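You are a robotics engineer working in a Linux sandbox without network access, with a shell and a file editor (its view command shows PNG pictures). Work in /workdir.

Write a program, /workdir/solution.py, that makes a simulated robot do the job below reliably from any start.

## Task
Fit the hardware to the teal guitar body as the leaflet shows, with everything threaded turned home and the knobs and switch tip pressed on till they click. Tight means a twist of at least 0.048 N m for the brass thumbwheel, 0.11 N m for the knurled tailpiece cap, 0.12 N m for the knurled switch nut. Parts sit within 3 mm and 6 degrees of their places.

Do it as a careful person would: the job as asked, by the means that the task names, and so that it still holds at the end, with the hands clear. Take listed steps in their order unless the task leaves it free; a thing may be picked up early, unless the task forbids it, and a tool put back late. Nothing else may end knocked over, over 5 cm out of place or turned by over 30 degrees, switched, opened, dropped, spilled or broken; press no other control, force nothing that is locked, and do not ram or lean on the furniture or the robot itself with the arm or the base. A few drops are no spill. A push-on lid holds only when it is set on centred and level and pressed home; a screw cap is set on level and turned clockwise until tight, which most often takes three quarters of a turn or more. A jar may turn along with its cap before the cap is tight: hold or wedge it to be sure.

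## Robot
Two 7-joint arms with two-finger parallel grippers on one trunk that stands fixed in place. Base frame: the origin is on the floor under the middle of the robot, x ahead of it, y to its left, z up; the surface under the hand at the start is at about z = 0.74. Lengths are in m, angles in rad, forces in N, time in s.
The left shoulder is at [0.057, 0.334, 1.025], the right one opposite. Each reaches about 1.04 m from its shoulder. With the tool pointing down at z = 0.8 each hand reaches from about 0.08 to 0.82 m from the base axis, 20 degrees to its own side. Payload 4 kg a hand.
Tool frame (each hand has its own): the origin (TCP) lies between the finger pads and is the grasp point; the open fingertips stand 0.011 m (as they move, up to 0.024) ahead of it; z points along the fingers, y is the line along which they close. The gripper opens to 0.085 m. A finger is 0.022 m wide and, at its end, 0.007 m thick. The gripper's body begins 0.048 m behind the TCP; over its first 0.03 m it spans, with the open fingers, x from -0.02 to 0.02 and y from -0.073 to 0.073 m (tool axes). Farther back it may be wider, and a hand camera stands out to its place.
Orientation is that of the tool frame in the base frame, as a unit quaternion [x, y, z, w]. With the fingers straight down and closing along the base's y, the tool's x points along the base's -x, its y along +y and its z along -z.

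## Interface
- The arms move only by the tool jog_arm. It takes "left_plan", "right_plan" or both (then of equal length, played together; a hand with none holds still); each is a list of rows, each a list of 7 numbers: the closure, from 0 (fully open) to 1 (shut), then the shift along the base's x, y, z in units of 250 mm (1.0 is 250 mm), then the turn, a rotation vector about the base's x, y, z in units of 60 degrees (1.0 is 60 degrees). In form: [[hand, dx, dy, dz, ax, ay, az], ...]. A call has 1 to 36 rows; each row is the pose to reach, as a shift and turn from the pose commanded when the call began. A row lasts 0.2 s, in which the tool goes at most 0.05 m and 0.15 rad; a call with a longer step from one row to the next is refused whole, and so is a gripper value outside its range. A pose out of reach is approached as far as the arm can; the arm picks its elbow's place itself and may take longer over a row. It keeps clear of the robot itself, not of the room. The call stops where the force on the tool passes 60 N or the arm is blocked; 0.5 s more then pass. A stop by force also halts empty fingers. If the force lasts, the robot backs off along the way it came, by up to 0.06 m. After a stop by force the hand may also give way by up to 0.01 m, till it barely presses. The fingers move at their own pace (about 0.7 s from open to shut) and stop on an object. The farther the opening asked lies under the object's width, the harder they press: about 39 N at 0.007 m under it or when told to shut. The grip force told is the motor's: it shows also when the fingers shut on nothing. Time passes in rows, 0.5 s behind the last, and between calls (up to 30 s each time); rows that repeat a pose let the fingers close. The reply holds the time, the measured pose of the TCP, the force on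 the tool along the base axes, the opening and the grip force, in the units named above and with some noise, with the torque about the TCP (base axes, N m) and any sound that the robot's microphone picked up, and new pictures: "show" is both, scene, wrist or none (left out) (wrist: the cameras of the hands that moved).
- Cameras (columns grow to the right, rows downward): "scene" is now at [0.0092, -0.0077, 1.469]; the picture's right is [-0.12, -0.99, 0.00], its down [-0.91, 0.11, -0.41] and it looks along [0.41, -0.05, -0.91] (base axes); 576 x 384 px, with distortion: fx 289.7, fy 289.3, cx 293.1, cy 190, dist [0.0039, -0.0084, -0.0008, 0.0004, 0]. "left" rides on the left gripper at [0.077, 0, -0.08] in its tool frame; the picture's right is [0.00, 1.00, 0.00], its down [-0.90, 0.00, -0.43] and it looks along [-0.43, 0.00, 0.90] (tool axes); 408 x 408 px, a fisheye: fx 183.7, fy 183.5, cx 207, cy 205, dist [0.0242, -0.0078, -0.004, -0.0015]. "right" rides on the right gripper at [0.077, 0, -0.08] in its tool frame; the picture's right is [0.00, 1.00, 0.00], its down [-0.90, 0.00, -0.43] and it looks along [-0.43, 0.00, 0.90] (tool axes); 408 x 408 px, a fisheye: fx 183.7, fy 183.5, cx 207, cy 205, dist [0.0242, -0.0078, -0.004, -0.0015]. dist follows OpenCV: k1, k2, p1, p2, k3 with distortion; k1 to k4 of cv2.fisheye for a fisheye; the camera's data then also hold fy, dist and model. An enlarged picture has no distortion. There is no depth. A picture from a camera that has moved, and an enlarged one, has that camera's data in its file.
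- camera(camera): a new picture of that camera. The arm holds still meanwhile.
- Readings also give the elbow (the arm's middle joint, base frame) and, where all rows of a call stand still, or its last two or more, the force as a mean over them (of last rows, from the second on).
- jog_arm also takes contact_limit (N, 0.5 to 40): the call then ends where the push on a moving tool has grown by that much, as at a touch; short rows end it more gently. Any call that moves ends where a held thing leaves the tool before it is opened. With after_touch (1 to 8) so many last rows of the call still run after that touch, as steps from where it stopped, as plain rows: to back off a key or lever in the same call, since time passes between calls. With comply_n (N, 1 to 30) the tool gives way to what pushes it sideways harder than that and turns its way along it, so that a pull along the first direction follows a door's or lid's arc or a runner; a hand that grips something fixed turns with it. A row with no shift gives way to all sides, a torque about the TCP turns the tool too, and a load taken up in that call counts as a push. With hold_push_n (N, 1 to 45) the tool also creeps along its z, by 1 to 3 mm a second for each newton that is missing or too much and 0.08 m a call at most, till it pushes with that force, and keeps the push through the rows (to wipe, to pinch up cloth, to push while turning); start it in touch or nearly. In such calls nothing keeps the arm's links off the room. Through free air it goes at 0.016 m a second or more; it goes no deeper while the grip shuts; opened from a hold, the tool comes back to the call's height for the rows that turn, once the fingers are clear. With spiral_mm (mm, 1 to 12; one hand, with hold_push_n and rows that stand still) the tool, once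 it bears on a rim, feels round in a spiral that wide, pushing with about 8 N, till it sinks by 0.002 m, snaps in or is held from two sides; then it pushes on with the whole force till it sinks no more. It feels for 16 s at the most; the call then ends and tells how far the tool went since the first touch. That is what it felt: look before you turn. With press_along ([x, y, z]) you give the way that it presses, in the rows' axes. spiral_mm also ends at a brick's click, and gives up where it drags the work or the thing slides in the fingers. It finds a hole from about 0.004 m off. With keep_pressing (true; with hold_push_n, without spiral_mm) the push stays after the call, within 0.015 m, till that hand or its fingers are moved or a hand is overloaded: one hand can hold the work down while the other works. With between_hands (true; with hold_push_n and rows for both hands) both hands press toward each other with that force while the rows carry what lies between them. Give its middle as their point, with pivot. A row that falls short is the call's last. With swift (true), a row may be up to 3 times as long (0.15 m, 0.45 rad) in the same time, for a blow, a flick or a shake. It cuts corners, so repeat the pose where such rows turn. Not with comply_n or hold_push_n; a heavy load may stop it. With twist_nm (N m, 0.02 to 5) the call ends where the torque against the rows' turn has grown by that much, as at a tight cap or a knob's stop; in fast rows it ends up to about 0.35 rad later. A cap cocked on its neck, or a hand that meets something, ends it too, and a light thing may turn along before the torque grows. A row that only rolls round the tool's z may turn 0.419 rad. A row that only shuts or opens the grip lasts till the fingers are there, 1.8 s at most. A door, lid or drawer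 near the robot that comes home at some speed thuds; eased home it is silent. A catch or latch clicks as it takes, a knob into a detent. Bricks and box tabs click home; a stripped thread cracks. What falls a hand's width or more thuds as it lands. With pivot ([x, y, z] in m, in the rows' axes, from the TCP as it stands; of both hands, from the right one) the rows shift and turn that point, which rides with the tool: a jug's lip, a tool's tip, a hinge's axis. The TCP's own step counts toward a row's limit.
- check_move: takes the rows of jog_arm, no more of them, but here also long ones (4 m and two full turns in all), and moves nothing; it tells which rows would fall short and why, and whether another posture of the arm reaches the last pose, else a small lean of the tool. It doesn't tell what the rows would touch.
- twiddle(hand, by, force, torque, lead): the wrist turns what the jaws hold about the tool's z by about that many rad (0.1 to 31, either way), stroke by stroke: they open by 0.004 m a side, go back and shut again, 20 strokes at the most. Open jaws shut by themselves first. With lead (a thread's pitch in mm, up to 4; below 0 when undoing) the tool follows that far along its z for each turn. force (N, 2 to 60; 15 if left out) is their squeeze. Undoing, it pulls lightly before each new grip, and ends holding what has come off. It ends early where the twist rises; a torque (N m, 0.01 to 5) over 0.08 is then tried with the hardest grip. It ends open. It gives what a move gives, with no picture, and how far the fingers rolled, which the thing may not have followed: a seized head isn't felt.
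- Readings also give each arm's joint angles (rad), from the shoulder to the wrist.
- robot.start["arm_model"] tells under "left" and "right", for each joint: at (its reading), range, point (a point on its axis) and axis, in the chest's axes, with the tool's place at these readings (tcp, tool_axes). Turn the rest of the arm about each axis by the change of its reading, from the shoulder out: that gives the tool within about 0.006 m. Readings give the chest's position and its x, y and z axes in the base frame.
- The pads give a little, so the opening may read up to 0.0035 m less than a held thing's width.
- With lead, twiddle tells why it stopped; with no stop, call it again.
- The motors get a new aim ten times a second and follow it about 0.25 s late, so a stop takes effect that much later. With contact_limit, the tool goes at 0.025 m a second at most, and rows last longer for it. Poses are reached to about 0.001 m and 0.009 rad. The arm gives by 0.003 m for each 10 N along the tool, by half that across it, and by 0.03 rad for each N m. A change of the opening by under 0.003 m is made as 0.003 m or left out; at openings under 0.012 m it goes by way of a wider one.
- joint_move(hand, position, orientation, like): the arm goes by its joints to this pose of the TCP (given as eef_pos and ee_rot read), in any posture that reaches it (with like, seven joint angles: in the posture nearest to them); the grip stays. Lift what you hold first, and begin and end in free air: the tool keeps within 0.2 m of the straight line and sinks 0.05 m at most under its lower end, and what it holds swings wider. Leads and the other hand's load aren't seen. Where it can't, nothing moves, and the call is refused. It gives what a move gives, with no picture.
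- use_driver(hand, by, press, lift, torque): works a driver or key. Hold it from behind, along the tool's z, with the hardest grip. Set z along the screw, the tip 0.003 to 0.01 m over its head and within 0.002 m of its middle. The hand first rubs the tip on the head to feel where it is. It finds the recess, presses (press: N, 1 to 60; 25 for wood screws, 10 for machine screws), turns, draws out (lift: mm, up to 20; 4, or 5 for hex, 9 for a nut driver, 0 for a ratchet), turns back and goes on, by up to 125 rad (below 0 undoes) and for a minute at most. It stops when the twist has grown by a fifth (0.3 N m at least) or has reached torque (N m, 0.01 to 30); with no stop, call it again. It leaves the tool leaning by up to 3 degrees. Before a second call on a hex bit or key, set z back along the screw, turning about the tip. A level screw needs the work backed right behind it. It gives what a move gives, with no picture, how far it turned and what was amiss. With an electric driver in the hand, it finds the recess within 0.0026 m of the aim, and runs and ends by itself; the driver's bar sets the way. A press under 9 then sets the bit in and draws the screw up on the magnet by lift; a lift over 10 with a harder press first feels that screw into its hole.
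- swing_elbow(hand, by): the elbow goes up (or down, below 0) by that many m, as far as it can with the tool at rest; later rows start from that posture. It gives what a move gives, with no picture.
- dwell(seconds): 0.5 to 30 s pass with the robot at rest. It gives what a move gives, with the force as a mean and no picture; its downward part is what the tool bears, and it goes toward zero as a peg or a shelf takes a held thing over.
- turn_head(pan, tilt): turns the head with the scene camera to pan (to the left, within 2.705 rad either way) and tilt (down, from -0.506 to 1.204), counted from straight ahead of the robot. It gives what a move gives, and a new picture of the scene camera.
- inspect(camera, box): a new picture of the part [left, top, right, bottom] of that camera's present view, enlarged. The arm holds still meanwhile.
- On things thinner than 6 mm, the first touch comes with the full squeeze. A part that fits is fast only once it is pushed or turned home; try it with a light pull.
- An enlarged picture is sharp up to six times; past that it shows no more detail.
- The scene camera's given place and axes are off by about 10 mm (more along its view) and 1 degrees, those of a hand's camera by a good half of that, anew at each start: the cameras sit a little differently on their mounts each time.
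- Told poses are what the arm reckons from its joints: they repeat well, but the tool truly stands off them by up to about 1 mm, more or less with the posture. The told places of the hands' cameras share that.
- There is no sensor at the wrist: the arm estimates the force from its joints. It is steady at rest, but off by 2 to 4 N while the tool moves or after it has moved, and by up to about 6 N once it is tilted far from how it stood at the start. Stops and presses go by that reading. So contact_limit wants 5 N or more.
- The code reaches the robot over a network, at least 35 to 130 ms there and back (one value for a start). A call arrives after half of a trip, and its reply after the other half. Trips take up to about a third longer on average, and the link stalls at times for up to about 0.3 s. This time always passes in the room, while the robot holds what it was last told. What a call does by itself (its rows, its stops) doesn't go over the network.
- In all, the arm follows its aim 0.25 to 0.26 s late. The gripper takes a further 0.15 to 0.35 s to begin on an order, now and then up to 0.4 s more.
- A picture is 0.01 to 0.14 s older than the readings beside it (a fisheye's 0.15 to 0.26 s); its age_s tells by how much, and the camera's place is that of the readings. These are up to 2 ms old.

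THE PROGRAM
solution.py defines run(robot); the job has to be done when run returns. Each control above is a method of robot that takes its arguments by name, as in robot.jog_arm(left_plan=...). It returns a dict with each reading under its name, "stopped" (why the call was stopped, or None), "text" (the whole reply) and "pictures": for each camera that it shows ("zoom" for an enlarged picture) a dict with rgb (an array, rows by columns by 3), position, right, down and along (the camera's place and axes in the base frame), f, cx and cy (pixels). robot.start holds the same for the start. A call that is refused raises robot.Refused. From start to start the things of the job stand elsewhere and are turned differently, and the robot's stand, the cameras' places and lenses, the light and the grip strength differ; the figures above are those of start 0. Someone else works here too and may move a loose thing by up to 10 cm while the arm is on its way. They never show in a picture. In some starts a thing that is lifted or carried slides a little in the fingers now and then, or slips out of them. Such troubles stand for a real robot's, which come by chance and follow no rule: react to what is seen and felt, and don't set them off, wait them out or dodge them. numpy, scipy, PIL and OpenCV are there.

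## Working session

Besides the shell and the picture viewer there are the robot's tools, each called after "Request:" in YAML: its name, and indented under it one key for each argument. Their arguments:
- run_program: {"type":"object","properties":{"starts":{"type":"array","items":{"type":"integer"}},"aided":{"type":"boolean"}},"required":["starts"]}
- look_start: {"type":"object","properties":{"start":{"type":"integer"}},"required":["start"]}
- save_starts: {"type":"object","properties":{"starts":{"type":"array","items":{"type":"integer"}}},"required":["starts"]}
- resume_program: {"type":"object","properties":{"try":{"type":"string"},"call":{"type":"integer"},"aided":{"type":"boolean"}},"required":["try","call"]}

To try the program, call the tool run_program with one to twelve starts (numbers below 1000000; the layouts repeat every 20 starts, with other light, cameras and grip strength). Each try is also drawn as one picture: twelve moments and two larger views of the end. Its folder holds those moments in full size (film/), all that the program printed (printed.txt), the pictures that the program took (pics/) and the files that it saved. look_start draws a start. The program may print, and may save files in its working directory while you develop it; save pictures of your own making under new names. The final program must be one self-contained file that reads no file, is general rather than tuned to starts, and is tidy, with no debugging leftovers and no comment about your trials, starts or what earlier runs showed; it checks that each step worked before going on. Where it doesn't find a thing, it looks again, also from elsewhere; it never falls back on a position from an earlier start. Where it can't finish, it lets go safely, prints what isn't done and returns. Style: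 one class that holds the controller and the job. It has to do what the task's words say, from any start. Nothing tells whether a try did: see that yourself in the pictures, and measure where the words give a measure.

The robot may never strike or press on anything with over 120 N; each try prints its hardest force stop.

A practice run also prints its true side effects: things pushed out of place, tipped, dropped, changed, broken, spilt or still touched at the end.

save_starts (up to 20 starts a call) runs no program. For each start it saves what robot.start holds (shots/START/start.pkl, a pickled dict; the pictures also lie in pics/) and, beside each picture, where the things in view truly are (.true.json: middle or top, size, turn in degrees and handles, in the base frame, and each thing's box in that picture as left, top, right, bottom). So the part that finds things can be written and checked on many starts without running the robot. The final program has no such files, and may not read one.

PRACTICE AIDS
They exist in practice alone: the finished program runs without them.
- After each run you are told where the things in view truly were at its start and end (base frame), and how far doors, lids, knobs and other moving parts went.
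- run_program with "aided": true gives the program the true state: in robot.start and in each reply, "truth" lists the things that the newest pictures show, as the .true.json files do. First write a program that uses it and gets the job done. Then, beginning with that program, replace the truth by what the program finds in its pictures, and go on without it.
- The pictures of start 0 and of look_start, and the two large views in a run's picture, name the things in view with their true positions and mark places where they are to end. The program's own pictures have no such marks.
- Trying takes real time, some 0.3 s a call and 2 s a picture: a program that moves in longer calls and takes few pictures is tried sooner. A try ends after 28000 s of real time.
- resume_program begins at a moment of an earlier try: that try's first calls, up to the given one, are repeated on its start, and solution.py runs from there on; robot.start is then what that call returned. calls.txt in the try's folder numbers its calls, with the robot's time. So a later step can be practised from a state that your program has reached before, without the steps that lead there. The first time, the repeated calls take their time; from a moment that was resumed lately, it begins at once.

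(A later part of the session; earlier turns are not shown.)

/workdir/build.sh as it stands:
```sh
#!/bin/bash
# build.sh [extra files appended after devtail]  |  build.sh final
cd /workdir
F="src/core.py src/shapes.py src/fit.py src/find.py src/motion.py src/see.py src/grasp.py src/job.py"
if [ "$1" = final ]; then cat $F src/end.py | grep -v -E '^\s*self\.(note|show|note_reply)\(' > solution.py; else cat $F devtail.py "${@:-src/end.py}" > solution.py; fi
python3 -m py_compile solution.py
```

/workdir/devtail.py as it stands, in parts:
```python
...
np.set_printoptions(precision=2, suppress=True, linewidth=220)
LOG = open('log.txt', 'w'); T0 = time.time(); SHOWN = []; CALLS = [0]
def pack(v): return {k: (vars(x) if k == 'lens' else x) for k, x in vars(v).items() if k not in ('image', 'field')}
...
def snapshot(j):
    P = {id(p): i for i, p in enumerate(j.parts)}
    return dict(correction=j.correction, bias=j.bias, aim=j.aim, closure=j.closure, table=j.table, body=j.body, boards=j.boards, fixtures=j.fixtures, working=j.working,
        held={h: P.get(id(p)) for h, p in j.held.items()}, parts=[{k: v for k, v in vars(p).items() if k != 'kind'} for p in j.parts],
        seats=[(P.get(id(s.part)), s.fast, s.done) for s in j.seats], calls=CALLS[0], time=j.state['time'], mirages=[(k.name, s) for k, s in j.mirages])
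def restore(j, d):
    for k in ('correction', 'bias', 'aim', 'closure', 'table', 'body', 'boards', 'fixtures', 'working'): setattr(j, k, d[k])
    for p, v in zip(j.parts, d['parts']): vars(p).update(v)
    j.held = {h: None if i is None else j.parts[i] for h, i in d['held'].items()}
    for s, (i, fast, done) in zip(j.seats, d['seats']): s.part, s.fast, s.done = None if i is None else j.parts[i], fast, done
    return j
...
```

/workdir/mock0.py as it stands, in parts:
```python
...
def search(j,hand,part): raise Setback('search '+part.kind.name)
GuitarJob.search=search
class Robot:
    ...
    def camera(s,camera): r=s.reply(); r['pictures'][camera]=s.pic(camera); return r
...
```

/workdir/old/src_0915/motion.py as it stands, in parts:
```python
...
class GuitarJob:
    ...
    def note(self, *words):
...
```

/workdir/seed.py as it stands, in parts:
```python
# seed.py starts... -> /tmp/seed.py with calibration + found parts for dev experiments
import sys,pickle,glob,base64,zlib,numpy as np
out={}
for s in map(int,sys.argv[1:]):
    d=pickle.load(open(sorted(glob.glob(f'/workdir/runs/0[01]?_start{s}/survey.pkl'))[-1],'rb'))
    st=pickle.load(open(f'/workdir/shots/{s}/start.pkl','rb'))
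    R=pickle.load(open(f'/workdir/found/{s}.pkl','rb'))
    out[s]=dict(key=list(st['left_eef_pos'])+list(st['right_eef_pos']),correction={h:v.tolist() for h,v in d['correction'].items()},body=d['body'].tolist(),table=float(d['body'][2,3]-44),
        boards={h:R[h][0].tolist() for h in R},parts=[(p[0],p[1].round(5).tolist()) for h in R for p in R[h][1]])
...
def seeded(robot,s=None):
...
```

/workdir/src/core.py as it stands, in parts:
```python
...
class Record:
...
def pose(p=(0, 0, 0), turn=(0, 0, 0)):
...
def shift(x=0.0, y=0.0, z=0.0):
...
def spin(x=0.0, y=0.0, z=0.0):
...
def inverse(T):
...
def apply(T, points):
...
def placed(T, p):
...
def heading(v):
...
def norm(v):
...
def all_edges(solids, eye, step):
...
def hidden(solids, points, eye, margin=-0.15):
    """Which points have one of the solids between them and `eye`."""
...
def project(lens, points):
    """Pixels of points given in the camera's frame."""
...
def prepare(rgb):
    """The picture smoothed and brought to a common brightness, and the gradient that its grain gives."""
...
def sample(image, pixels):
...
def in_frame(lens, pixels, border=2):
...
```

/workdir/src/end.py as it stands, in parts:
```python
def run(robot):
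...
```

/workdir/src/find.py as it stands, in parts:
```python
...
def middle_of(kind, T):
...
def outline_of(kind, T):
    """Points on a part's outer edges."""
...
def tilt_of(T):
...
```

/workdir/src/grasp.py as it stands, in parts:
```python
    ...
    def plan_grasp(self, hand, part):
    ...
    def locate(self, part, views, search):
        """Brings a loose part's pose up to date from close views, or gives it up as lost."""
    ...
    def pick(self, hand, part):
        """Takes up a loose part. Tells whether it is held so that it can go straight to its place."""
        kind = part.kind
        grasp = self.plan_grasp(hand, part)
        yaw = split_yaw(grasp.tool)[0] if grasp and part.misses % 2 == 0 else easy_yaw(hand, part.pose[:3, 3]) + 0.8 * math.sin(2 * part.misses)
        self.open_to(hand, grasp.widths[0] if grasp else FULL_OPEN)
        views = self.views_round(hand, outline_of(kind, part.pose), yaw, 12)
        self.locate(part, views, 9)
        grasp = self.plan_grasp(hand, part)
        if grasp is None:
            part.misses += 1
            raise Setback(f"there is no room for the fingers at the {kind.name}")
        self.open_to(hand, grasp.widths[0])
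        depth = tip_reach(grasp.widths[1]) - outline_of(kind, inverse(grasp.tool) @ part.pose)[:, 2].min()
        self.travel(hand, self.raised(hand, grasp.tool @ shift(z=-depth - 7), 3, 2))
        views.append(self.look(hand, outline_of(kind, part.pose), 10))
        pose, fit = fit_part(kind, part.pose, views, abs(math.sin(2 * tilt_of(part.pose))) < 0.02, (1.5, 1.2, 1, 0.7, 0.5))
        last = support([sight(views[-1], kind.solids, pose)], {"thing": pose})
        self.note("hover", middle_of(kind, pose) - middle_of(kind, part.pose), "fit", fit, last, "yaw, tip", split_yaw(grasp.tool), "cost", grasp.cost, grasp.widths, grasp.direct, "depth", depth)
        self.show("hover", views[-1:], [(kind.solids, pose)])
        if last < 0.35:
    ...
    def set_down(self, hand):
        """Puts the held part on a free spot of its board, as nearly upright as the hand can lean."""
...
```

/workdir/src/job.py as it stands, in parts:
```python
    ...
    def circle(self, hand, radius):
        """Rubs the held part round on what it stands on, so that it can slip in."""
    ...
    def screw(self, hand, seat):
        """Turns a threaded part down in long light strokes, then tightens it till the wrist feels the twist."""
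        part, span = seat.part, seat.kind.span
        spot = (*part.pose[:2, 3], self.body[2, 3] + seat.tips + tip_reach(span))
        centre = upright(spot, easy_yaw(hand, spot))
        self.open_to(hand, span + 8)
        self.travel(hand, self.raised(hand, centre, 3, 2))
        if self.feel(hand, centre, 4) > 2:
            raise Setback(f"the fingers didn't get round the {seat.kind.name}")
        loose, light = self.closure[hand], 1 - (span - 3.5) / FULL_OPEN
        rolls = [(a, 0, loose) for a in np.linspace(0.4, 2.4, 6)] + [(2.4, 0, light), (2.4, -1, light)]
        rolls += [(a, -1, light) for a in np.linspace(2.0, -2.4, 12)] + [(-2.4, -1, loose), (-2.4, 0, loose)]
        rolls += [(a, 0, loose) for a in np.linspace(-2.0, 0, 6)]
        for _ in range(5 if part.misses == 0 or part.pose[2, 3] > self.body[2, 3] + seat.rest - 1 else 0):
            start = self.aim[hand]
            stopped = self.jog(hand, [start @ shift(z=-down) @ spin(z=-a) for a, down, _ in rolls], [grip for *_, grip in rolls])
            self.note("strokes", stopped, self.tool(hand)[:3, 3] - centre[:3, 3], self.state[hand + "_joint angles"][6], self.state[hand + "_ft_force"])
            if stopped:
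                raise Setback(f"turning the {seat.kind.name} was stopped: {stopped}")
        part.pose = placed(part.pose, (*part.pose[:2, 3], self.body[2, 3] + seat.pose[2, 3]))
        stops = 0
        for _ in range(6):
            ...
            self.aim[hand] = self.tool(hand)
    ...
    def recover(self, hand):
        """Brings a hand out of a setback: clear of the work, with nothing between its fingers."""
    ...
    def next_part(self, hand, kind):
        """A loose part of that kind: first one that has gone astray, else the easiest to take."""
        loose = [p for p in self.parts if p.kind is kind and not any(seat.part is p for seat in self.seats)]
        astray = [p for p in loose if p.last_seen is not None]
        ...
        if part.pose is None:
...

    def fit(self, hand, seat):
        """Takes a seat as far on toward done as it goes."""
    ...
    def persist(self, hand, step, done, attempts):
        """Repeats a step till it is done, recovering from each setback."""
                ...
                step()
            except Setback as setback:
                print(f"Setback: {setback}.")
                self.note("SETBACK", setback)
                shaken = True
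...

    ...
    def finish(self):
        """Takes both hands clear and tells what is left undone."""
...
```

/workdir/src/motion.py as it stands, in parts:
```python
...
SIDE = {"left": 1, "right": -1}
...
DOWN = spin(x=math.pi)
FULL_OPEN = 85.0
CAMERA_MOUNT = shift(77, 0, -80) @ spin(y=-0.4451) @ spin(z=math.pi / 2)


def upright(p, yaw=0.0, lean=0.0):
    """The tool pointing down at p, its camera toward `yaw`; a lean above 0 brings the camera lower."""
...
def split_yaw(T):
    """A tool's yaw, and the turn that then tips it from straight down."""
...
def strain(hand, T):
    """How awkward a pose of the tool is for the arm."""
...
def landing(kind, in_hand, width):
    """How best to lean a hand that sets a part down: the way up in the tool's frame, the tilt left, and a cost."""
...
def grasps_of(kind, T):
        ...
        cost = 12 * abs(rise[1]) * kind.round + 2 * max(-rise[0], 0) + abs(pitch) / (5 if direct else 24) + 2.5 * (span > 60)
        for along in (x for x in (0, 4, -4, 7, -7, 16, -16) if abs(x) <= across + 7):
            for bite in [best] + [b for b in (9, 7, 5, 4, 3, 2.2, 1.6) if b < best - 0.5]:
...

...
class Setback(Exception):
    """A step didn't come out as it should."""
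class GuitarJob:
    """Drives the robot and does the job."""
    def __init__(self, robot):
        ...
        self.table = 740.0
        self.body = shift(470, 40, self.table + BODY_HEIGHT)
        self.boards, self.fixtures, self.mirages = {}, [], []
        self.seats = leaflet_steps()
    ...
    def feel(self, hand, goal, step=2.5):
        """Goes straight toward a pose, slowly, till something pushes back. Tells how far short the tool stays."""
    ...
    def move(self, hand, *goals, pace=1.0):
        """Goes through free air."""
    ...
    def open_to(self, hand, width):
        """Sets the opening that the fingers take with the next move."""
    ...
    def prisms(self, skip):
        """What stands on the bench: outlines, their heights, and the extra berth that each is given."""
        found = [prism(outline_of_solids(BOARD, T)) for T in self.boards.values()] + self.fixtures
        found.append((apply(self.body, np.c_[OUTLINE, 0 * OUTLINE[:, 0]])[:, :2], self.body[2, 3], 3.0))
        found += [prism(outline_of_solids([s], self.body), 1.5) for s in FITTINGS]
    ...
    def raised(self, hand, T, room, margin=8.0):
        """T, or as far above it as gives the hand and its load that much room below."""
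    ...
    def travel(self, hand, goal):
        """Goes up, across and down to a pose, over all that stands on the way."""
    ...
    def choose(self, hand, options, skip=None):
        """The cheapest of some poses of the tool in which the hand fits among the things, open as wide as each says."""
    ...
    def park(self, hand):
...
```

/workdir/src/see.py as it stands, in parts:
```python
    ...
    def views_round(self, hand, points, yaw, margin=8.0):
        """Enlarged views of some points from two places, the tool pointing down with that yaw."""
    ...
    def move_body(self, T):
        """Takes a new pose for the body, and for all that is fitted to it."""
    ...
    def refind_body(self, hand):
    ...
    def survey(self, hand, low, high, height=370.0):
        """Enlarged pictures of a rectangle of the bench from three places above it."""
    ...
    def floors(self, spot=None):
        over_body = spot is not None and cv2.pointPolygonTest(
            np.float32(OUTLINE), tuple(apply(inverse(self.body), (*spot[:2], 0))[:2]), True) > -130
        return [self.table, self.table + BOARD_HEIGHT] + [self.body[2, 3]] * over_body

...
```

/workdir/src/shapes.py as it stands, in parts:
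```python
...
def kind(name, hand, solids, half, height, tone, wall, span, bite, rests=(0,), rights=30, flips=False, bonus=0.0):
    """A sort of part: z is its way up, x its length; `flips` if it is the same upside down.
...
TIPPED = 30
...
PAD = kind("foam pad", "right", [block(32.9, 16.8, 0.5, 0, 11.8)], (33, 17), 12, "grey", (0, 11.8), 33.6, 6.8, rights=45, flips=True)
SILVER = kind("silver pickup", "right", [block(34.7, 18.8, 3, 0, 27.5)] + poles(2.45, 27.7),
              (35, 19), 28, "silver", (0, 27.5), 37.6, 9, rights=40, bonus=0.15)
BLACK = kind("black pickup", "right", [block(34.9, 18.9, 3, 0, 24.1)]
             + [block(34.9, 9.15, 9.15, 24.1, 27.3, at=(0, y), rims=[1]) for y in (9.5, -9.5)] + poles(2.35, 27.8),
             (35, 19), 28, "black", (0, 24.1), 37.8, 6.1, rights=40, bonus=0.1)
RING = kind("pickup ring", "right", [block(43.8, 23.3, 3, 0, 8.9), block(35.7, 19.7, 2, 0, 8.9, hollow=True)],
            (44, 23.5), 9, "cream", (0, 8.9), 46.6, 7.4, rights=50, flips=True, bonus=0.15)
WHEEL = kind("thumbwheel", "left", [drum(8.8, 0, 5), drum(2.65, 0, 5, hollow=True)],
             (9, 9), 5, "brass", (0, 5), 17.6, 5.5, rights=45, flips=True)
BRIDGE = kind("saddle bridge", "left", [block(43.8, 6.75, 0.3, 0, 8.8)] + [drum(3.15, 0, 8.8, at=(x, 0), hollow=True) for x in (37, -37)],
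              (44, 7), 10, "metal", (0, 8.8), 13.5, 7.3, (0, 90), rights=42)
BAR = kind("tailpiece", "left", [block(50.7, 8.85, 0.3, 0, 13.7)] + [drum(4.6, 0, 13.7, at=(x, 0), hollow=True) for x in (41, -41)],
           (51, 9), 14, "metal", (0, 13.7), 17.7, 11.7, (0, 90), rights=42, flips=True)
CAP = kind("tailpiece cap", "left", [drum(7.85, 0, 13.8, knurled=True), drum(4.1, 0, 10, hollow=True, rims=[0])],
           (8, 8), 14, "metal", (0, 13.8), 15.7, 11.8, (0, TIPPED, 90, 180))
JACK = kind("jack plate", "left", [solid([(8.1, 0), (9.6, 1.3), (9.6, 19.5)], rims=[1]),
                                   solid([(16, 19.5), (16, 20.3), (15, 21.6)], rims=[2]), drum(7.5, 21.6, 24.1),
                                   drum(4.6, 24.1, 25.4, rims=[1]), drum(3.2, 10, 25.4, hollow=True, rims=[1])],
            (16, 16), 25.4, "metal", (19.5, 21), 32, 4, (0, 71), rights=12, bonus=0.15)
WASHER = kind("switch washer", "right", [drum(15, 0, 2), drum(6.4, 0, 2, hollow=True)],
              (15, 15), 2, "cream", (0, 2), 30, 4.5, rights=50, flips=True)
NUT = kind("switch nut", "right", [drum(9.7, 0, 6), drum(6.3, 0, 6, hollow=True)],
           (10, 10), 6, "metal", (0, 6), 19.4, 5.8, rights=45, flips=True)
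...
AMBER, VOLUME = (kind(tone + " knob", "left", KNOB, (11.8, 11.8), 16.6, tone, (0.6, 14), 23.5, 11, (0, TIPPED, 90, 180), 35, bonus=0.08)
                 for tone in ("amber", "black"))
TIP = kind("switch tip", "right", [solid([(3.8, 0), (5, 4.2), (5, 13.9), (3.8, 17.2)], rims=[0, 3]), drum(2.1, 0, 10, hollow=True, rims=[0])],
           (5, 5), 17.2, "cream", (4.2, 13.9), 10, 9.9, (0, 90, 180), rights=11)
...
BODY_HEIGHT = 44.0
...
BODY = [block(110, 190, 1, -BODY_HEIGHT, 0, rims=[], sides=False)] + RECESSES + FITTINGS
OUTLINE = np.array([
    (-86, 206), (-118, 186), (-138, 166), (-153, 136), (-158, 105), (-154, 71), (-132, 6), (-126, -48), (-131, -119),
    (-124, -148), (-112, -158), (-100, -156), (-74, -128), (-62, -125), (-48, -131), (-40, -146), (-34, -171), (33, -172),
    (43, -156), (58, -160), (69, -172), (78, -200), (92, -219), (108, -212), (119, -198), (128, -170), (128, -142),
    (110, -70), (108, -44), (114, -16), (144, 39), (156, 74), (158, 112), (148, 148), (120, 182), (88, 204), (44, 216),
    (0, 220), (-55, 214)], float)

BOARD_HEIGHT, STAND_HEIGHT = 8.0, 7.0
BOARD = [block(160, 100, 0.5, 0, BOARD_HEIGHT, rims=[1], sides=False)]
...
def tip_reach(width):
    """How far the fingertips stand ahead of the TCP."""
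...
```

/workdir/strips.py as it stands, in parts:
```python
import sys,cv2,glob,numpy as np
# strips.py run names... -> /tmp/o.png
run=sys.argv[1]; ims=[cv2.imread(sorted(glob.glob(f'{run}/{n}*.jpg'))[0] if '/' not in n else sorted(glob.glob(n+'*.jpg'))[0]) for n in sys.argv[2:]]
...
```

```bash
cd /workdir; cat > offl.py <<'EOF'
import sys,pickle,glob,time,subprocess
subprocess.run("cd /workdir; cat src/core.py src/shapes.py src/fit.py $(for f in find motion see grasp job; do [ -f src/$f.py ] && echo src/$f.py; done) devtail.py > /tmp/lib_%d.py"%__import__('os').getpid(),shell=True)
exec(compile(open('/tmp/lib_%d.py'%__import__('os').getpid()).read().replace("open('log.txt', 'w')","__import__('sys').stdout"),'/tmp/lib_%d.py'%__import__('os').getpid(),'exec'))
exec(open('/tmp/seed.py').read())
np.set_printoptions(precision=2,suppress=True,linewidth=170)
cv2.setNumThreads(1)
def unpack(d,corr=None):
    v=Record(**d); v.lens=Record(**v.lens)
    if v.rgb.ndim<3: v.rgb=cv2.imdecode(v.rgb,1)
    v.image,v.grain=prepare(v.rgb)
    if not hasattr(v,'stop'): v.stop=tuple(np.round(v.told[:3,3]/7))
    if corr is not None: v.camera=v.told@inverse(corr[v.hand])
    return v
def robot_of(s): return Record(start=pickle.load(open(f'/workdir/shots/{s%20}/start.pkl','rb')))
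def job_of(s): return seeded(robot_of(s),s)
def load(s):
    d=pickle.load(open(sorted(glob.glob(f'/workdir/runs/0[01]?_start{s}/survey.pkl'))[-1],'rb'))
    return job_of(s),{k:[unpack(v,d['correction']) for v in x] for k,x in d['views'].items()}
def shown(run,name):
    d=pickle.load(open(sorted(glob.glob(f'/workdir/runs/{run}*/{name}*.pkl'))[0],'rb'))
    return restore(GuitarJob(robot_of(0)),d['job']),[unpack(v) for v in d['views']],d['poses']
def draw(v,items,scale=2,col=(255,0,255)):
    im=cv2.resize(v.rgb[:,:,::-1],None,fx=scale,fy=scale,interpolation=cv2.INTER_CUBIC)
    for sol,T in items:
        M=inverse(v.camera)@T; eye=inverse(M)[:3,3]
        P,_=all_edges(sol,eye,1.5); P=P[~hidden(sol,P,eye)]
        for u in project(v.lens,apply(M,P)):
            u=(u+0.5)*scale-0.5
            if abs(u).max()<1e4: cv2.circle(im,(int(u[0]*8),int(u[1]*8)),5,col,-1,cv2.LINE_AA,3)
    return im
def tile(ims,cols,out='/tmp/o.png'):
    H=max(i.shape[0] for i in ims); W=max(i.shape[1] for i in ims)
    ims=[cv2.copyMakeBorder(i,0,H-i.shape[0],0,W-i.shape[1],0) for i in ims]
    while len(ims)%cols: ims.append(np.zeros((H,W,3),np.uint8))
    cv2.imwrite(out,np.vstack([np.hstack(ims[i:i+cols]) for i in range(0,len(ims),cols)]))
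def ortho(views,low,high,z,ppm=1.5,items=(),prisms=()):
    x,y=np.meshgrid(np.arange(high[0],low[0],-1/ppm),np.arange(high[1],low[1],-1/ppm),indexing='ij')
    G=np.dstack([x,y,np.full_like(x,z)]); out=np.zeros(x.shape+(3,),np.uint8)
    for v in sorted(views,key=lambda v:v.lens.fx):
        px=project(v.lens,apply(inverse(v.camera),G)); ok=in_frame(v.lens,px)
        out[ok]=sample(v.rgb,px)[ok][:,::-1]
    eye=views[0].camera[:3,3]
    for name,sol,T in items:
        e=apply(inverse(T),eye); P,_=all_edges(sol,e,2.0); P=apply(T,P[~hidden(sol,P,e)])
        Q=eye+(P-eye)*((z-eye[2])/(P[:,2:]-eye[2]))
        U=np.c_[(high[1]-Q[:,1])*ppm,(high[0]-Q[:,0])*ppm]
        for u in U: cv2.circle(out,(int(u[0]*8),int(u[1]*8)),4,(255,0,255),-1,cv2.LINE_AA,3)
        if len(U): cv2.putText(out,name,(int(U[:,0].min()),int(U[:,1].min())-2),0,0.38,(0,0,160),1,cv2.LINE_AA)
    for o,top,_ in prisms: cv2.polylines(out,[np.int32(np.c_[(high[1]-o[:,1])*ppm,(high[0]-o[:,0])*ppm])],True,(0,200,0),1)
    return out
TRUTH=pickle.load(open('/workdir/truth.pkl','rb'))
RECT={'left':((-185,200),(315,510)),'right':((-185,-545),(315,-215))}
KINDS=[PAD,SILVER,BLACK,RING,WHEEL,BRIDGE,BAR,CAP,JACK,WASHER,NUT,AMBER,VOLUME,TIP]
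EOF
cat > /tmp/t1.py <<'EOF'
exec(open('/workdir/offl.py').read())
ims=[]
for s,c in ((2,(494,224)),(7,(603,213)),(16,(552,371)),(11,(622,352)),(9,None),(2,(369,-474))):
    j,V=load(s)
    if c is None: c=[p.pose[:2,3] for p in j.parts if p.kind is CAP and tilt_of(p.pose)>1][0]
    c=np.array(c,float); vs=V['left' if c[1]>0 else 'right']; vs=[v for v in vs if v.stop==vs[-1].stop]
    ims.append(ortho(vs,c-70,c+70,j.table+8,3,prisms=j.prisms(None)))
tile(ims,3)
EOF
python3 /tmp/t1.py
```

```text
(no output)
```

View /tmp/o.png

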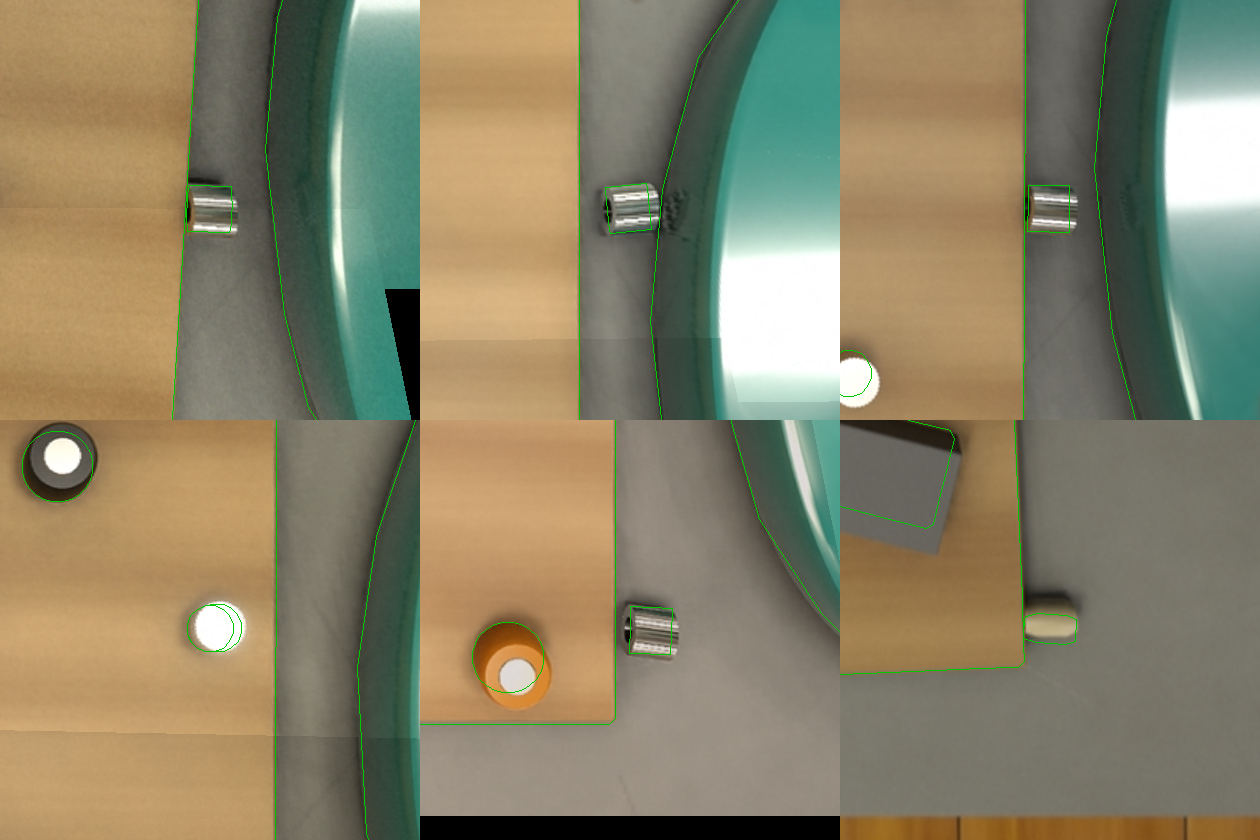

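```bash
cd /workdir; python3 - <<'EOF'
p='src/motion.py'; s=open(p).read()
s=s.replace("for along in (x for x in (0, 4, -4, 7, -7, 16, -16) if abs(x) <= across + 7):","for along in (x for x in (range(-9, 10) if quarter and kind.round else (0, 4, -4, 7, -7, 16, -16)) if abs(x) <= across + 7):")
s=s.replace("self.body[2, 3], 3.0))","self.body[2, 3], 1.0))")
open(p,'w').write(s)
p='src/shapes.py'; s=open(p).read()
s=s.replace('''15.7, 11.8, (0, TIPPED, 90, 180))''','''15.7, 11.8, (0, TIPPED, 90, 180), 36)''')
open(p,'w').write(s)
EOF
cat > /tmp/t2.py <<'EOF'
exec(open('/workdir/offl.py').read())
for s in range(20):
    j=job_of(s)
    tail=apply(j.body,np.c_[OUTLINE,0*OUTLINE[:,0]]); gap=(-100-apply(inverse(j.boards['left']),tail)[:,1]).min()
    print(s,'gap %.0f'%gap)
    for p in j.parts:
        if p.pose is None: continue
        t=time.time(); h=p.kind.hand; g=j.plan_grasp(h,p)
        if g is None: print('   NONE',p.kind.name,p.pose[:3,3],math.degrees(tilt_of(p.pose))); continue
        if g.cost>4:
            H=inverse(g.tool)@p.pose; L=landing(p.kind,H,g.widths[1])
            print('   ',p.kind.name,'tilt %.0f'%math.degrees(tilt_of(p.pose)),'cost %.1f'%g.cost,'strain %.1f'%strain(h,g.tool),g.direct,'mid',middle_of(p.kind,H)-(0,0,tip_reach(g.widths[1])),'yaw %.2f'%split_yaw(g.tool)[0],np.degrees(split_yaw(g.tool)[1]),g.widths,'' if g.direct else 'land tilt %.0f fall %.1f'%(L.tilt,L.fall),'%.1fs'%(time.time()-t))
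EOF
python3 /tmp/t2.py
```

```text
0 gap 25
1 gap 16
2 gap 26
    tailpiece cap tilt 85 cost 24.9 strain 0.4 False mid [-3.9 -0.  -2.2] yaw -1.60 [ 0.13 -4.53 -0.  ] (25.7, 15.7) land tilt 22 fall 0.0 2.3s
    switch tip tilt 90 cost 20.8 strain 0.2 False mid [-5.63 -0.    0.76] yaw -1.63 [-0. 24. -0.] (20, 10) land tilt 0 fall 0.0 1.3s
3 gap 22
4 gap 32
    foam pad tilt 9 cost 5.4 strain 0.0 True mid [-0.21  0.   -0.98] yaw -0.36 [ 8.5  13.17  0.  ] (75.6, 65.6)  0.3s
    tailpiece cap tilt 90 cost 18.7 strain 0.5 False mid [-2.78  0.   -5.7 ] yaw -1.50 [ -0. -12.   0.] (25.7, 15.7) land tilt 34 fall 0.1 1.1s
    switch tip tilt 0 cost 8.0 strain 2.2 True mid [0.27 0.   1.27] yaw -0.00 [-0. 12. -0.] (20, 10)  0.9s
5 gap 22
6 gap 18
7 gap 24
   NONE tailpiece cap [602.72 220.42 746.94] 90.0
    jack plate tilt 71 cost 31.2 strain 0.1 False mid [-7.72 -0.    0.  ] yaw 0.00 [-0. -7.  0.] (36.4, 32) land tilt 10 fall 0.0 0.8s
    switch tip tilt 0 cost 4.1 strain 1.8 True mid [ 0.  -0.   0.3] yaw 0.26 [-0. -0.  0.] (20, 10)  1.2s
8 gap 21
    tailpiece tilt 87 cost 14.9 strain 0.4 False mid [-0.21  0.    0.98] yaw -1.47 [  3.25 -12.73   0.  ] (23.7, 13.7) land tilt 36 fall 0.0 0.3s
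9 gap 32
    tailpiece cap tilt 90 cost 19.2 strain 3.5 False mid [-4.9 -0.  -7. ] yaw -1.61 [-0. -0. -0.] (25.7, 15.7) land tilt 22 fall 0.0 0.8s
10 gap 27
    switch tip tilt 0 cost 4.2 strain 1.3 True mid [-0.96 -0.   -4.5 ] yaw -0.79 [-0. 12. -0.] (20, 10)  1.1s
11 gap 27
    tailpiece cap tilt 0 cost 25.9 strain 0.5 True mid [4.28 0.   7.6 ] yaw -1.57 [ -0. -24.  -0.] (25.7, 15.7)  18.8s
    tailpiece cap tilt 12 cost 13.8 strain 0.4 True mid [1.08 0.   5.09] yaw -1.56 [ 1.09 -0.16 -0.  ] (25.7, 15.7)  8.4s
    amber knob tilt 30 cost 13.6 strain 0.1 False mid [ 1.94 -0.   -2.67] yaw 0.00 [-0.01 -6.05 -0.  ] (33.5, 23.5) land tilt 6 fall 0.0 1.0s
12 gap 21
    pickup ring tilt 7 cost 5.3 strain 0.8 True mid [6.97 0.   0.87] yaw 0.29 [ 2.45 -5.78  0.  ] (56.6, 46.6)  0.2s
    pickup ring tilt 8 cost 6.7 strain 0.7 True mid [ 0.24  0.   -0.55] yaw 0.88 [  6.63 -18.47   0.  ] (56.6, 46.6)  0.2s
    jack plate tilt 0 cost 4.9 strain 0.1 True mid [-1.75  0.    3.93] yaw -0.52 [ -0. -24.   0.] (42, 32)  0.5s
13 gap 33
    pickup ring tilt 8 cost 6.0 strain 3.1 True mid [ 4.54  0.   -2.1 ] yaw 1.25 [ 7.8  -9.31  0.  ] (56.6, 46.6)  0.2s
14 gap 18
15 gap 19
    black knob tilt 90 cost 14.6 strain 0.4 False mid [-5.58  0.   -6.99] yaw 1.72 [-0. 12. -0.] (33.5, 23.5) land tilt 10 fall 0.0 0.7s
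    switch tip tilt 0 cost 7.4 strain 1.2 True mid [0.27 0.   1.27] yaw 0.26 [-0. 12.  0.] (20, 10)  1.1s
16 gap 23
   NONE tailpiece cap [552.51 378.3  746.21] 90.0
17 gap 25
18 gap 23
    tailpiece tilt 80 cost 15.6 strain 0.4 False mid [0. 0. 2.] yaw -1.60 [ 9.61  0.36 -0.  ] (23.7, 13.7) land tilt 42 fall 0.4 0.3s
    switch tip tilt 0 cost 5.1 strain 0.1 True mid [0.06 0.   0.29] yaw -0.26 [-0. 12. -0.] (20, 10)  0.7s
19 gap 23
```

```bash
cd /workdir; python3 - <<'EOF'
p='src/motion.py'; s=open(p).read()
s=s.replace('''        found.append((apply(self.body, np.c_[OUTLINE, 0 * OUTLINE[:, 0]])[:, :2], self.body[2, 3], 1.0))''','''        found.append((apply(self.body, OUTLINE)[:, :2], self.body[2, 3], 3.0))''')
s=s.replace("for along in (x for x in (range(-9, 10) if quarter and kind.round else (0, 4, -4, 7, -7, 16, -16)) if abs(x) <= across + 7):","for along in (x for x in (0, 2, -2, 4, -4, 7, -7, 16, -16) if abs(x) <= across + 7 and (abs(x) != 2 or quarter)):")
s=s.replace('''        self.body = shift(470, 40, self.table + BODY_HEIGHT)
''','''        self.body, self.nudged = shift(470, 40, self.table + BODY_HEIGHT), np.zeros(3)
''')
open(p,'w').write(s)
p='src/shapes.py'; s=open(p).read()
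s=s.replace('''OUTLINE = np.array([
''','''OUTLINE = np.array([(x, y, 0.0) for x, y in (
''').replace("(0, 220), (-55, 214)], float)","(0, 220), (-55, 214))])")
s=s.replace('''BOARD_HEIGHT, STAND_HEIGHT''','''
def beyond_rim(body, point):
    """How far outside the body's outline a point lies."""
    return -cv2.pointPolygonTest(np.float32(OUTLINE[:, :2]), tuple(apply(inverse(body), (*point[:2], 0))[:2]), True)


BOARD_HEIGHT, STAND_HEIGHT''',1)
open(p,'w').write(s)
p='src/see.py'; s=open(p).read()
s=s.replace("np.c_[OUTLINE, 0 * OUTLINE[:, 0]]","OUTLINE")
s=s.replace('''        over_body = spot is not None and cv2.pointPolygonTest(
            np.float32(OUTLINE), tuple(apply(inverse(self.body), (*spot[:2], 0))[:2]), True) > -130
''','''        over_body = spot is not None and beyond_rim(self.body, spot) < 130
''')
open(p,'w').write(s)
p='src/grasp.py'; s=open(p).read()
s=s.replace('''        if grasp is None:
            part.misses += 1
            raise Setback(f"there is no room for the fingers at the {kind.name}")
''','''        if grasp is None:
            self.make_room(hand, part)
            raise Setback(f"there was no room for the fingers at the {kind.name}")
''')
s+='''
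    def nudge_body(self, hand, spot, way):
        """Slides the body a little, pushing with the sides of the open fingers on its rim at a spot."""
        tips = (*spot[:2], self.table + 29 + tip_reach(50))
        options = [Record(tool=upright(tips - gap * way, heading(side * way)), widths=(50,), cost=gap / 4, gap=gap)
                   for side in (1, -1) for gap in (18, 22, 26)]
        start = self.choose(hand, options)
        if start is not None:
            self.open_to(hand, 50)
            self.travel(hand, self.raised(hand, start.tool, 5, 14))
            self.move(hand, start.tool, pace=0.2)
            self.move(hand, shift(*(start.gap - 11 + NUDGE) * way) @ start.tool, pace=0.06)
            self.note("nudged", self.state[hand + "_ft_force"], start.gap)
            self.nudged += NUDGE * way
            self.move_body(shift(*NUDGE * way) @ self.body)
            self.move(hand, start.tool, pace=0.3)
            self.refind_body(hand)

    def make_room(self, hand, part):
        """Shifts what crowds a part: the body if that is right beside it, else the nearest loose neighbour."""
        middle = middle_of(part.kind, part.pose)
        way = (self.body[:3, 3] - middle) * (1, 1, 0)
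        way /= norm(way)
        if 0 < beyond_rim(self.body, middle) < 32 and norm(self.nudged + NUDGE * way) < 1.6 * NUDGE:
            rim = next(spot for spot in middle + np.outer(np.arange(500), way) if beyond_rim(self.body, spot) < 0)
            return self.nudge_body(hand, rim, way)
        part.misses += 1
        for other in sorted(self.loose(), key=lambda p: math.inf if p.pose is None else norm(p.pose[:3, 3] - middle)):
            if other is not part and other.pose is not None and norm(other.pose[:3, 3] - middle) < 40 + other.kind.half[0]:
                if self.plan_grasp(hand, other) and other.misses < 2:
                    other.misses += 1
                    self.pick(hand, other)
                    return self.set_down(hand)

    def loose(self):
        return [part for part in self.parts if not any(seat.part is part for seat in self.seats)]
'''
open(p,'w').write(s)
p='src/motion.py'; s=open(p).read()
s=s.replace("FULL_OPEN = 85.0\n","FULL_OPEN = 85.0\nNUDGE = 20.0\n")
open(p,'w').write(s)
p='src/job.py'; s=open(p).read()
s=s.replace("loose = [p for p in self.parts if p.kind is kind and not any(seat.part is p for seat in self.seats)]","loose = [p for p in self.loose() if p.kind is kind]")
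old=s[s.index("        self.open_to(hand, span + 8)\n"):s.index("        for _ in range(5 if part.misses")]
new='''        self.open_to(hand, span + 8)
        self.travel(hand, self.raised(hand, centre, 3, 2))
        centre = centre @ spin(z=-SIDE[hand] * self.state[hand + "_joint angles"][6])
        self.move(hand, placed(centre, self.aim[hand][:3, 3]))
        if self.feel(hand, centre, 4) > 2:
            raise Setback(f"the fingers didn't get round the {seat.kind.name}")
        loose, light = self.closure[hand], 1 - (span - 3.5) / FULL_OPEN
        rolls = [(a, 0, loose) for a in 0.385 * np.arange(1, 8)] + [(2.695, 0, light), (2.695, -1, light)]
        rolls += [(a, -1, light) for a in 0.385 * np.arange(6, -8, -1)] + [(-2.695, -1, loose), (-2.695, 0, loose)]
        rolls += [(a, 0, loose) for a in 0.385 * np.arange(-6, 1)]
'''
s=s.replace(old,new)
open(p,'w').write(s)
EOF
grep -n "OUTLINE" src/*.py
cat > exp7.py <<'EOF'
PLANS={0:[6,13,14],1:[0,2,4],2:[19,'cap',8,10],7:[12,'cap'],8:[8,15],15:['knob',17,19],16:['cap',8,10],18:[8,12,17],4:['cap',1,3,5],9:['cap',15,16,18],11:[15,16,6],12:[12,0,2,4]}
def run(robot):
    j=seeded(robot); j.park('right'); j.park('left')
    for item in PLANS[j.s]:
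        j.note('=====',item)
        if isinstance(item,str):
            p=max([p for p in j.parts if item in p.kind.name and p.pose is not None],key=lambda p:tilt_of(p.pose)); p.last_seen=p.pose[:3,3]; h=p.kind.hand
            def step():
                if p.pose is None: j.search(h,p)
                j.pick(h,p); j.set_down(h); j.locate(p,j.views_round(h,outline_of(p.kind,p.pose),0,14),9)
            j.persist(h,step,lambda:tilt_of(p.pose)<0.1,3)
        else:
            seat=j.seats[item]; h=seat.kind.hand
            if not j.persist(h,lambda:j.fit(h,seat),lambda:seat.done,3): j.persist(h,lambda:j.recover(h),lambda:True,1)
    j.finish()
EOF
./build.sh; python3 mock0.py 16 7 -c; grep -A22 "===== tailpiece cap 11" /tmp/mock/log16.txt | cut -c1-200
```

```text
src/motion.py:239:        found.append((apply(self.body, OUTLINE)[:, :2], self.body[2, 3], 3.0))
src/see.py:53:            corners = apply(spin(z=yaw), OUTLINE)[:, 1::-1] / cell + 65
src/shapes.py:84:OUTLINE = np.array([(x, y, 0.0) for x, y in (
src/shapes.py:94:    return -cv2.pointPolygonTest(np.float32(OUTLINE[:, :2]), tuple(apply(inverse(body), (*point[:2], 0))[:2]), True)
[493s 25r #346] ===== tailpiece cap 11
[497s 28r #352] examined tailpiece cap [552.41 371.3  746.21] [0. 0. 0.] tilt 90.00 fit 0.90 colour 0
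[505s 31r #355] nudged [0, 0, 0] 18Traceback (most recent call last):
  File "/workdir/mock0.py", line 61, in <module>
    R=Robot(int(n)); R.seat=-1; R.tp=0; j=R.j=seeded(R,int(n)); j.work(); j.finish(); print('START',n,'calls',R.n,'pics',R.pics,'sim %.0f'%R.t,'cpu %.0f plan %.1f'%(_t.time()-t,R.tp),sorted(R.warn),flush=True)
                                                                ~~~~~~^^
  File "/workdir/solution.py", line 1765, in work
    if not self.persist(hand, lambda: self.fit(hand, seat), lambda: seat.done, 8):
           ~~~~~~~~~~~~^^^^^^^^^^^^^^^^^^^^^^^^^^^^^^^^^^^^^^^^^^^^^^^^^^^^^^^^^^
  File "/workdir/solution.py", line 1740, in persist
    step()
    ~~~~^^
  File "/workdir/solution.py", line 1765, in <lambda>
    if not self.persist(hand, lambda: self.fit(hand, seat), lambda: seat.done, 8):
                                      ~~~~~~~~^^^^^^^^^^^^
  File "/workdir/mock0.py", line 56, in fit
    def fit(j,hand,seat): j.robot.seat=j.seats.index(seat); return _fit(j,hand,seat)
                                                                   ~~~~^^^^^^^^^^^^^
  File "/workdir/solution.py", line 1719, in fit
    if self.pick(hand, self.next_part(hand, seat.kind)):
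       ~~~~~~~~~^^^^^^^^^^^^^^^^^^^^^^^^^^^^^^^^^^^^^^^
  File "/workdir/solution.py", line 1373, in pick
    self.make_room(hand, part)
    ~~~~~~~~~~~~~~^^^^^^^^^^^^
  File "/workdir/solution.py", line 1493, in make_room
    return self.nudge_body(hand, rim, way)
           ~~~~~~~~~~~~~~~^^^^^^^^^^^^^^^^
  File "/workdir/solution.py", line 1484, in nudge_body
    self.refind_body(hand)
    ~~~~~~~~~~~~~~~~^^^^^^
  File "/workdir/solution.py", line 1249, in refind_body
    self.find_body(hand)
    ~~~~~~~~~~~~~~^^^^^^
  File "/workdir/solution.py", line 1167, in find_body
    share, T = self.glimpse_body(self.look(hand))
               ~~~~~~~~~~~~~~~~~^^^^^^^^^^^^^^^^^
  File "/workdir/solution.py", line 1151, in glimpse_body
    r, g, b = (sample(view.image, pixels) + 3).transpose(2, 0, 1)
               ~~~~~~^^^^^^^^^^^^^^^^^^^^
  File "/workdir/solution.py", line 209, in sample
    values = cv2.remap(image, flat, None, cv2.INTER_LINEAR, borderMode=cv2.BORDER_REPLICATE)
cv2.error: OpenCV(4.12.0) /io/opencv/modules/imgproc/src/imgwarp.cpp:694: error: (-215:Assertion failed) !ssize.empty() in function 'remapBilinear'
```

```bash
cd /workdir; sed -i 's/^GuitarJob.search=search/GuitarJob.search=search; GuitarJob.refind_body=lambda *a:None/' mock0.py
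python3 - <<'EOF'
p='src/job.py'; s=open(p).read()
s=s.replace('''            except Setback as setback:''','''            except (Setback, ValueError, cv2.error) as setback:''')
s=s.replace('''self.note("SETBACK", setback)''','''self.note("SETBACK", setback, "" if isinstance(setback, Setback) else traceback.format_exc())''')
open(p,'w').write(s)
p='devtail.py'; s=open(p).read()
s=s.replace("working=j.working,","working=j.working, nudged=j.nudged,").replace("'fixtures', 'working')","'fixtures', 'working', 'nudged')")
open(p,'w').write(s)
EOF
./build.sh; (python3 mock0.py 16 7 -c & python3 mock0.py 2 8 -c; wait); grep -A22 "===== tailpiece cap 11" /tmp/mock/log16.txt | cut -c1-200; ./build.sh /tmp/seed.py exp7.py
```

```text
Setback: there was no room for the fingers at the tailpiece cap.
All parts are fitted.
START 16 calls 679 pics 145 sim 935 cpu 62 plan 2.5 ["room ('left', ['pick'], 11)"]
Setback: there was no room for the fingers at the tailpiece cap.
All parts are fitted.
START 2 calls 696 pics 148 sim 966 cpu 66 plan 2.5 ["room ('left', ['pick'], 11)", "room ('right', ['pick'], 19)"]
All parts are fitted.
START 8 calls 667 pics 143 sim 922 cpu 46 plan 1.2 []
Setback: there was no room for the fingers at the tailpiece cap.
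All parts are fitted.
START 7 calls 695 pics 148 sim 960 cpu 58 plan 2.5 ["room ('left', ['pick'], 11)"]
[493s 25r #346] ===== tailpiece cap 11
[497s 28r #352] examined tailpiece cap [552.41 371.3  746.21] [0. 0. 0.] tilt 90.00 fit 0.90 colour 0
[505s 31r #355] nudged [0, 0, 0] 18
[506s 31r #356] SETBACK there was no room for the fingers at the tailpiece cap 
[513s 32r #364] examined tailpiece cap [552.41 371.3  746.21] [0. 0. 0.] tilt 90.00 fit 0.90 colour 0
[515s 32r #367] hover [0. 0. 0.] fit 0.90 0.90 yaw, tip -1.58 [-0. -0. -0.] cost 16.37 (25.7, 15.7) False depth 14.70
[518s 32r #369] gripped 14.70 30 short 0.00 [-0. -0.  0.  0. -0. -0.]
[519s 33r #370] setting down tailpiece cap lean 68.18 tilt 21.82 fall 0.00 yaw, tip -1.31 [-0.   -1.19 -0.  ] [596.75 493.59 769.91] cost 1.33
[525s 33r #372] touched down -0.00 [0, 0, 0, 0, 0, 0, 1.96767492390352] 14.70
[535s 34r #380] examined tailpiece cap [600.58 479.27 754.19] [0. 0. 0.] tilt 0.00 fit 0.90 colour 0
[537s 36r #383] hover [0. 0. 0.] fit 0.90 0.90 yaw, tip -0.00 [-0. -0.  0.] cost 0.01 (25.7, 15.7) True depth 11.80
[540s 36r #385] gripped 14.70 30 short 0.00 [ 0.  0.  0. -0. -0.  0.]
[546s 36r #392] target [0. 0. 0.] 0.00 fit 0.90
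[548s 36r #395] in hand [0. 0. 0.] [ 0.  0. -0.] 0.90 | slid [0. 0. 0.] [ 0.  0. -0.] 0.90 w 14.70
[548s 36r #395] target [0. 0. 0.] 0.00 fit 0.90
[549s 36r #396] over entry [-0.  -0.  -5.3 -0.  -0.   0. ] yaw -0.52
[550s 36r #397] lowered 0 foot 20.70 wanted 22.70 [0. 0.] [0, 0, 0] 14.70
[564s 36r #403] strokes None [0. 0. 0.] -0.00 [0, 0, 0]
[571s 36r #404] strokes None [0. 0. 0.] -0.00 [0, 0, 0]
[578s 36r #405] strokes None [0. 0. 0.] -0.00 [0, 0, 0]
[585s 36r #406] strokes None [0. 0. 0.] -0.00 [0, 0, 0]
[592s 36r #407] strokes None [0. 0. 0.] -0.00 [0, 0, 0]
[616s 37r #413] checked [-0. -0. -0.] 0.00 fit 0.90 colour 0
```

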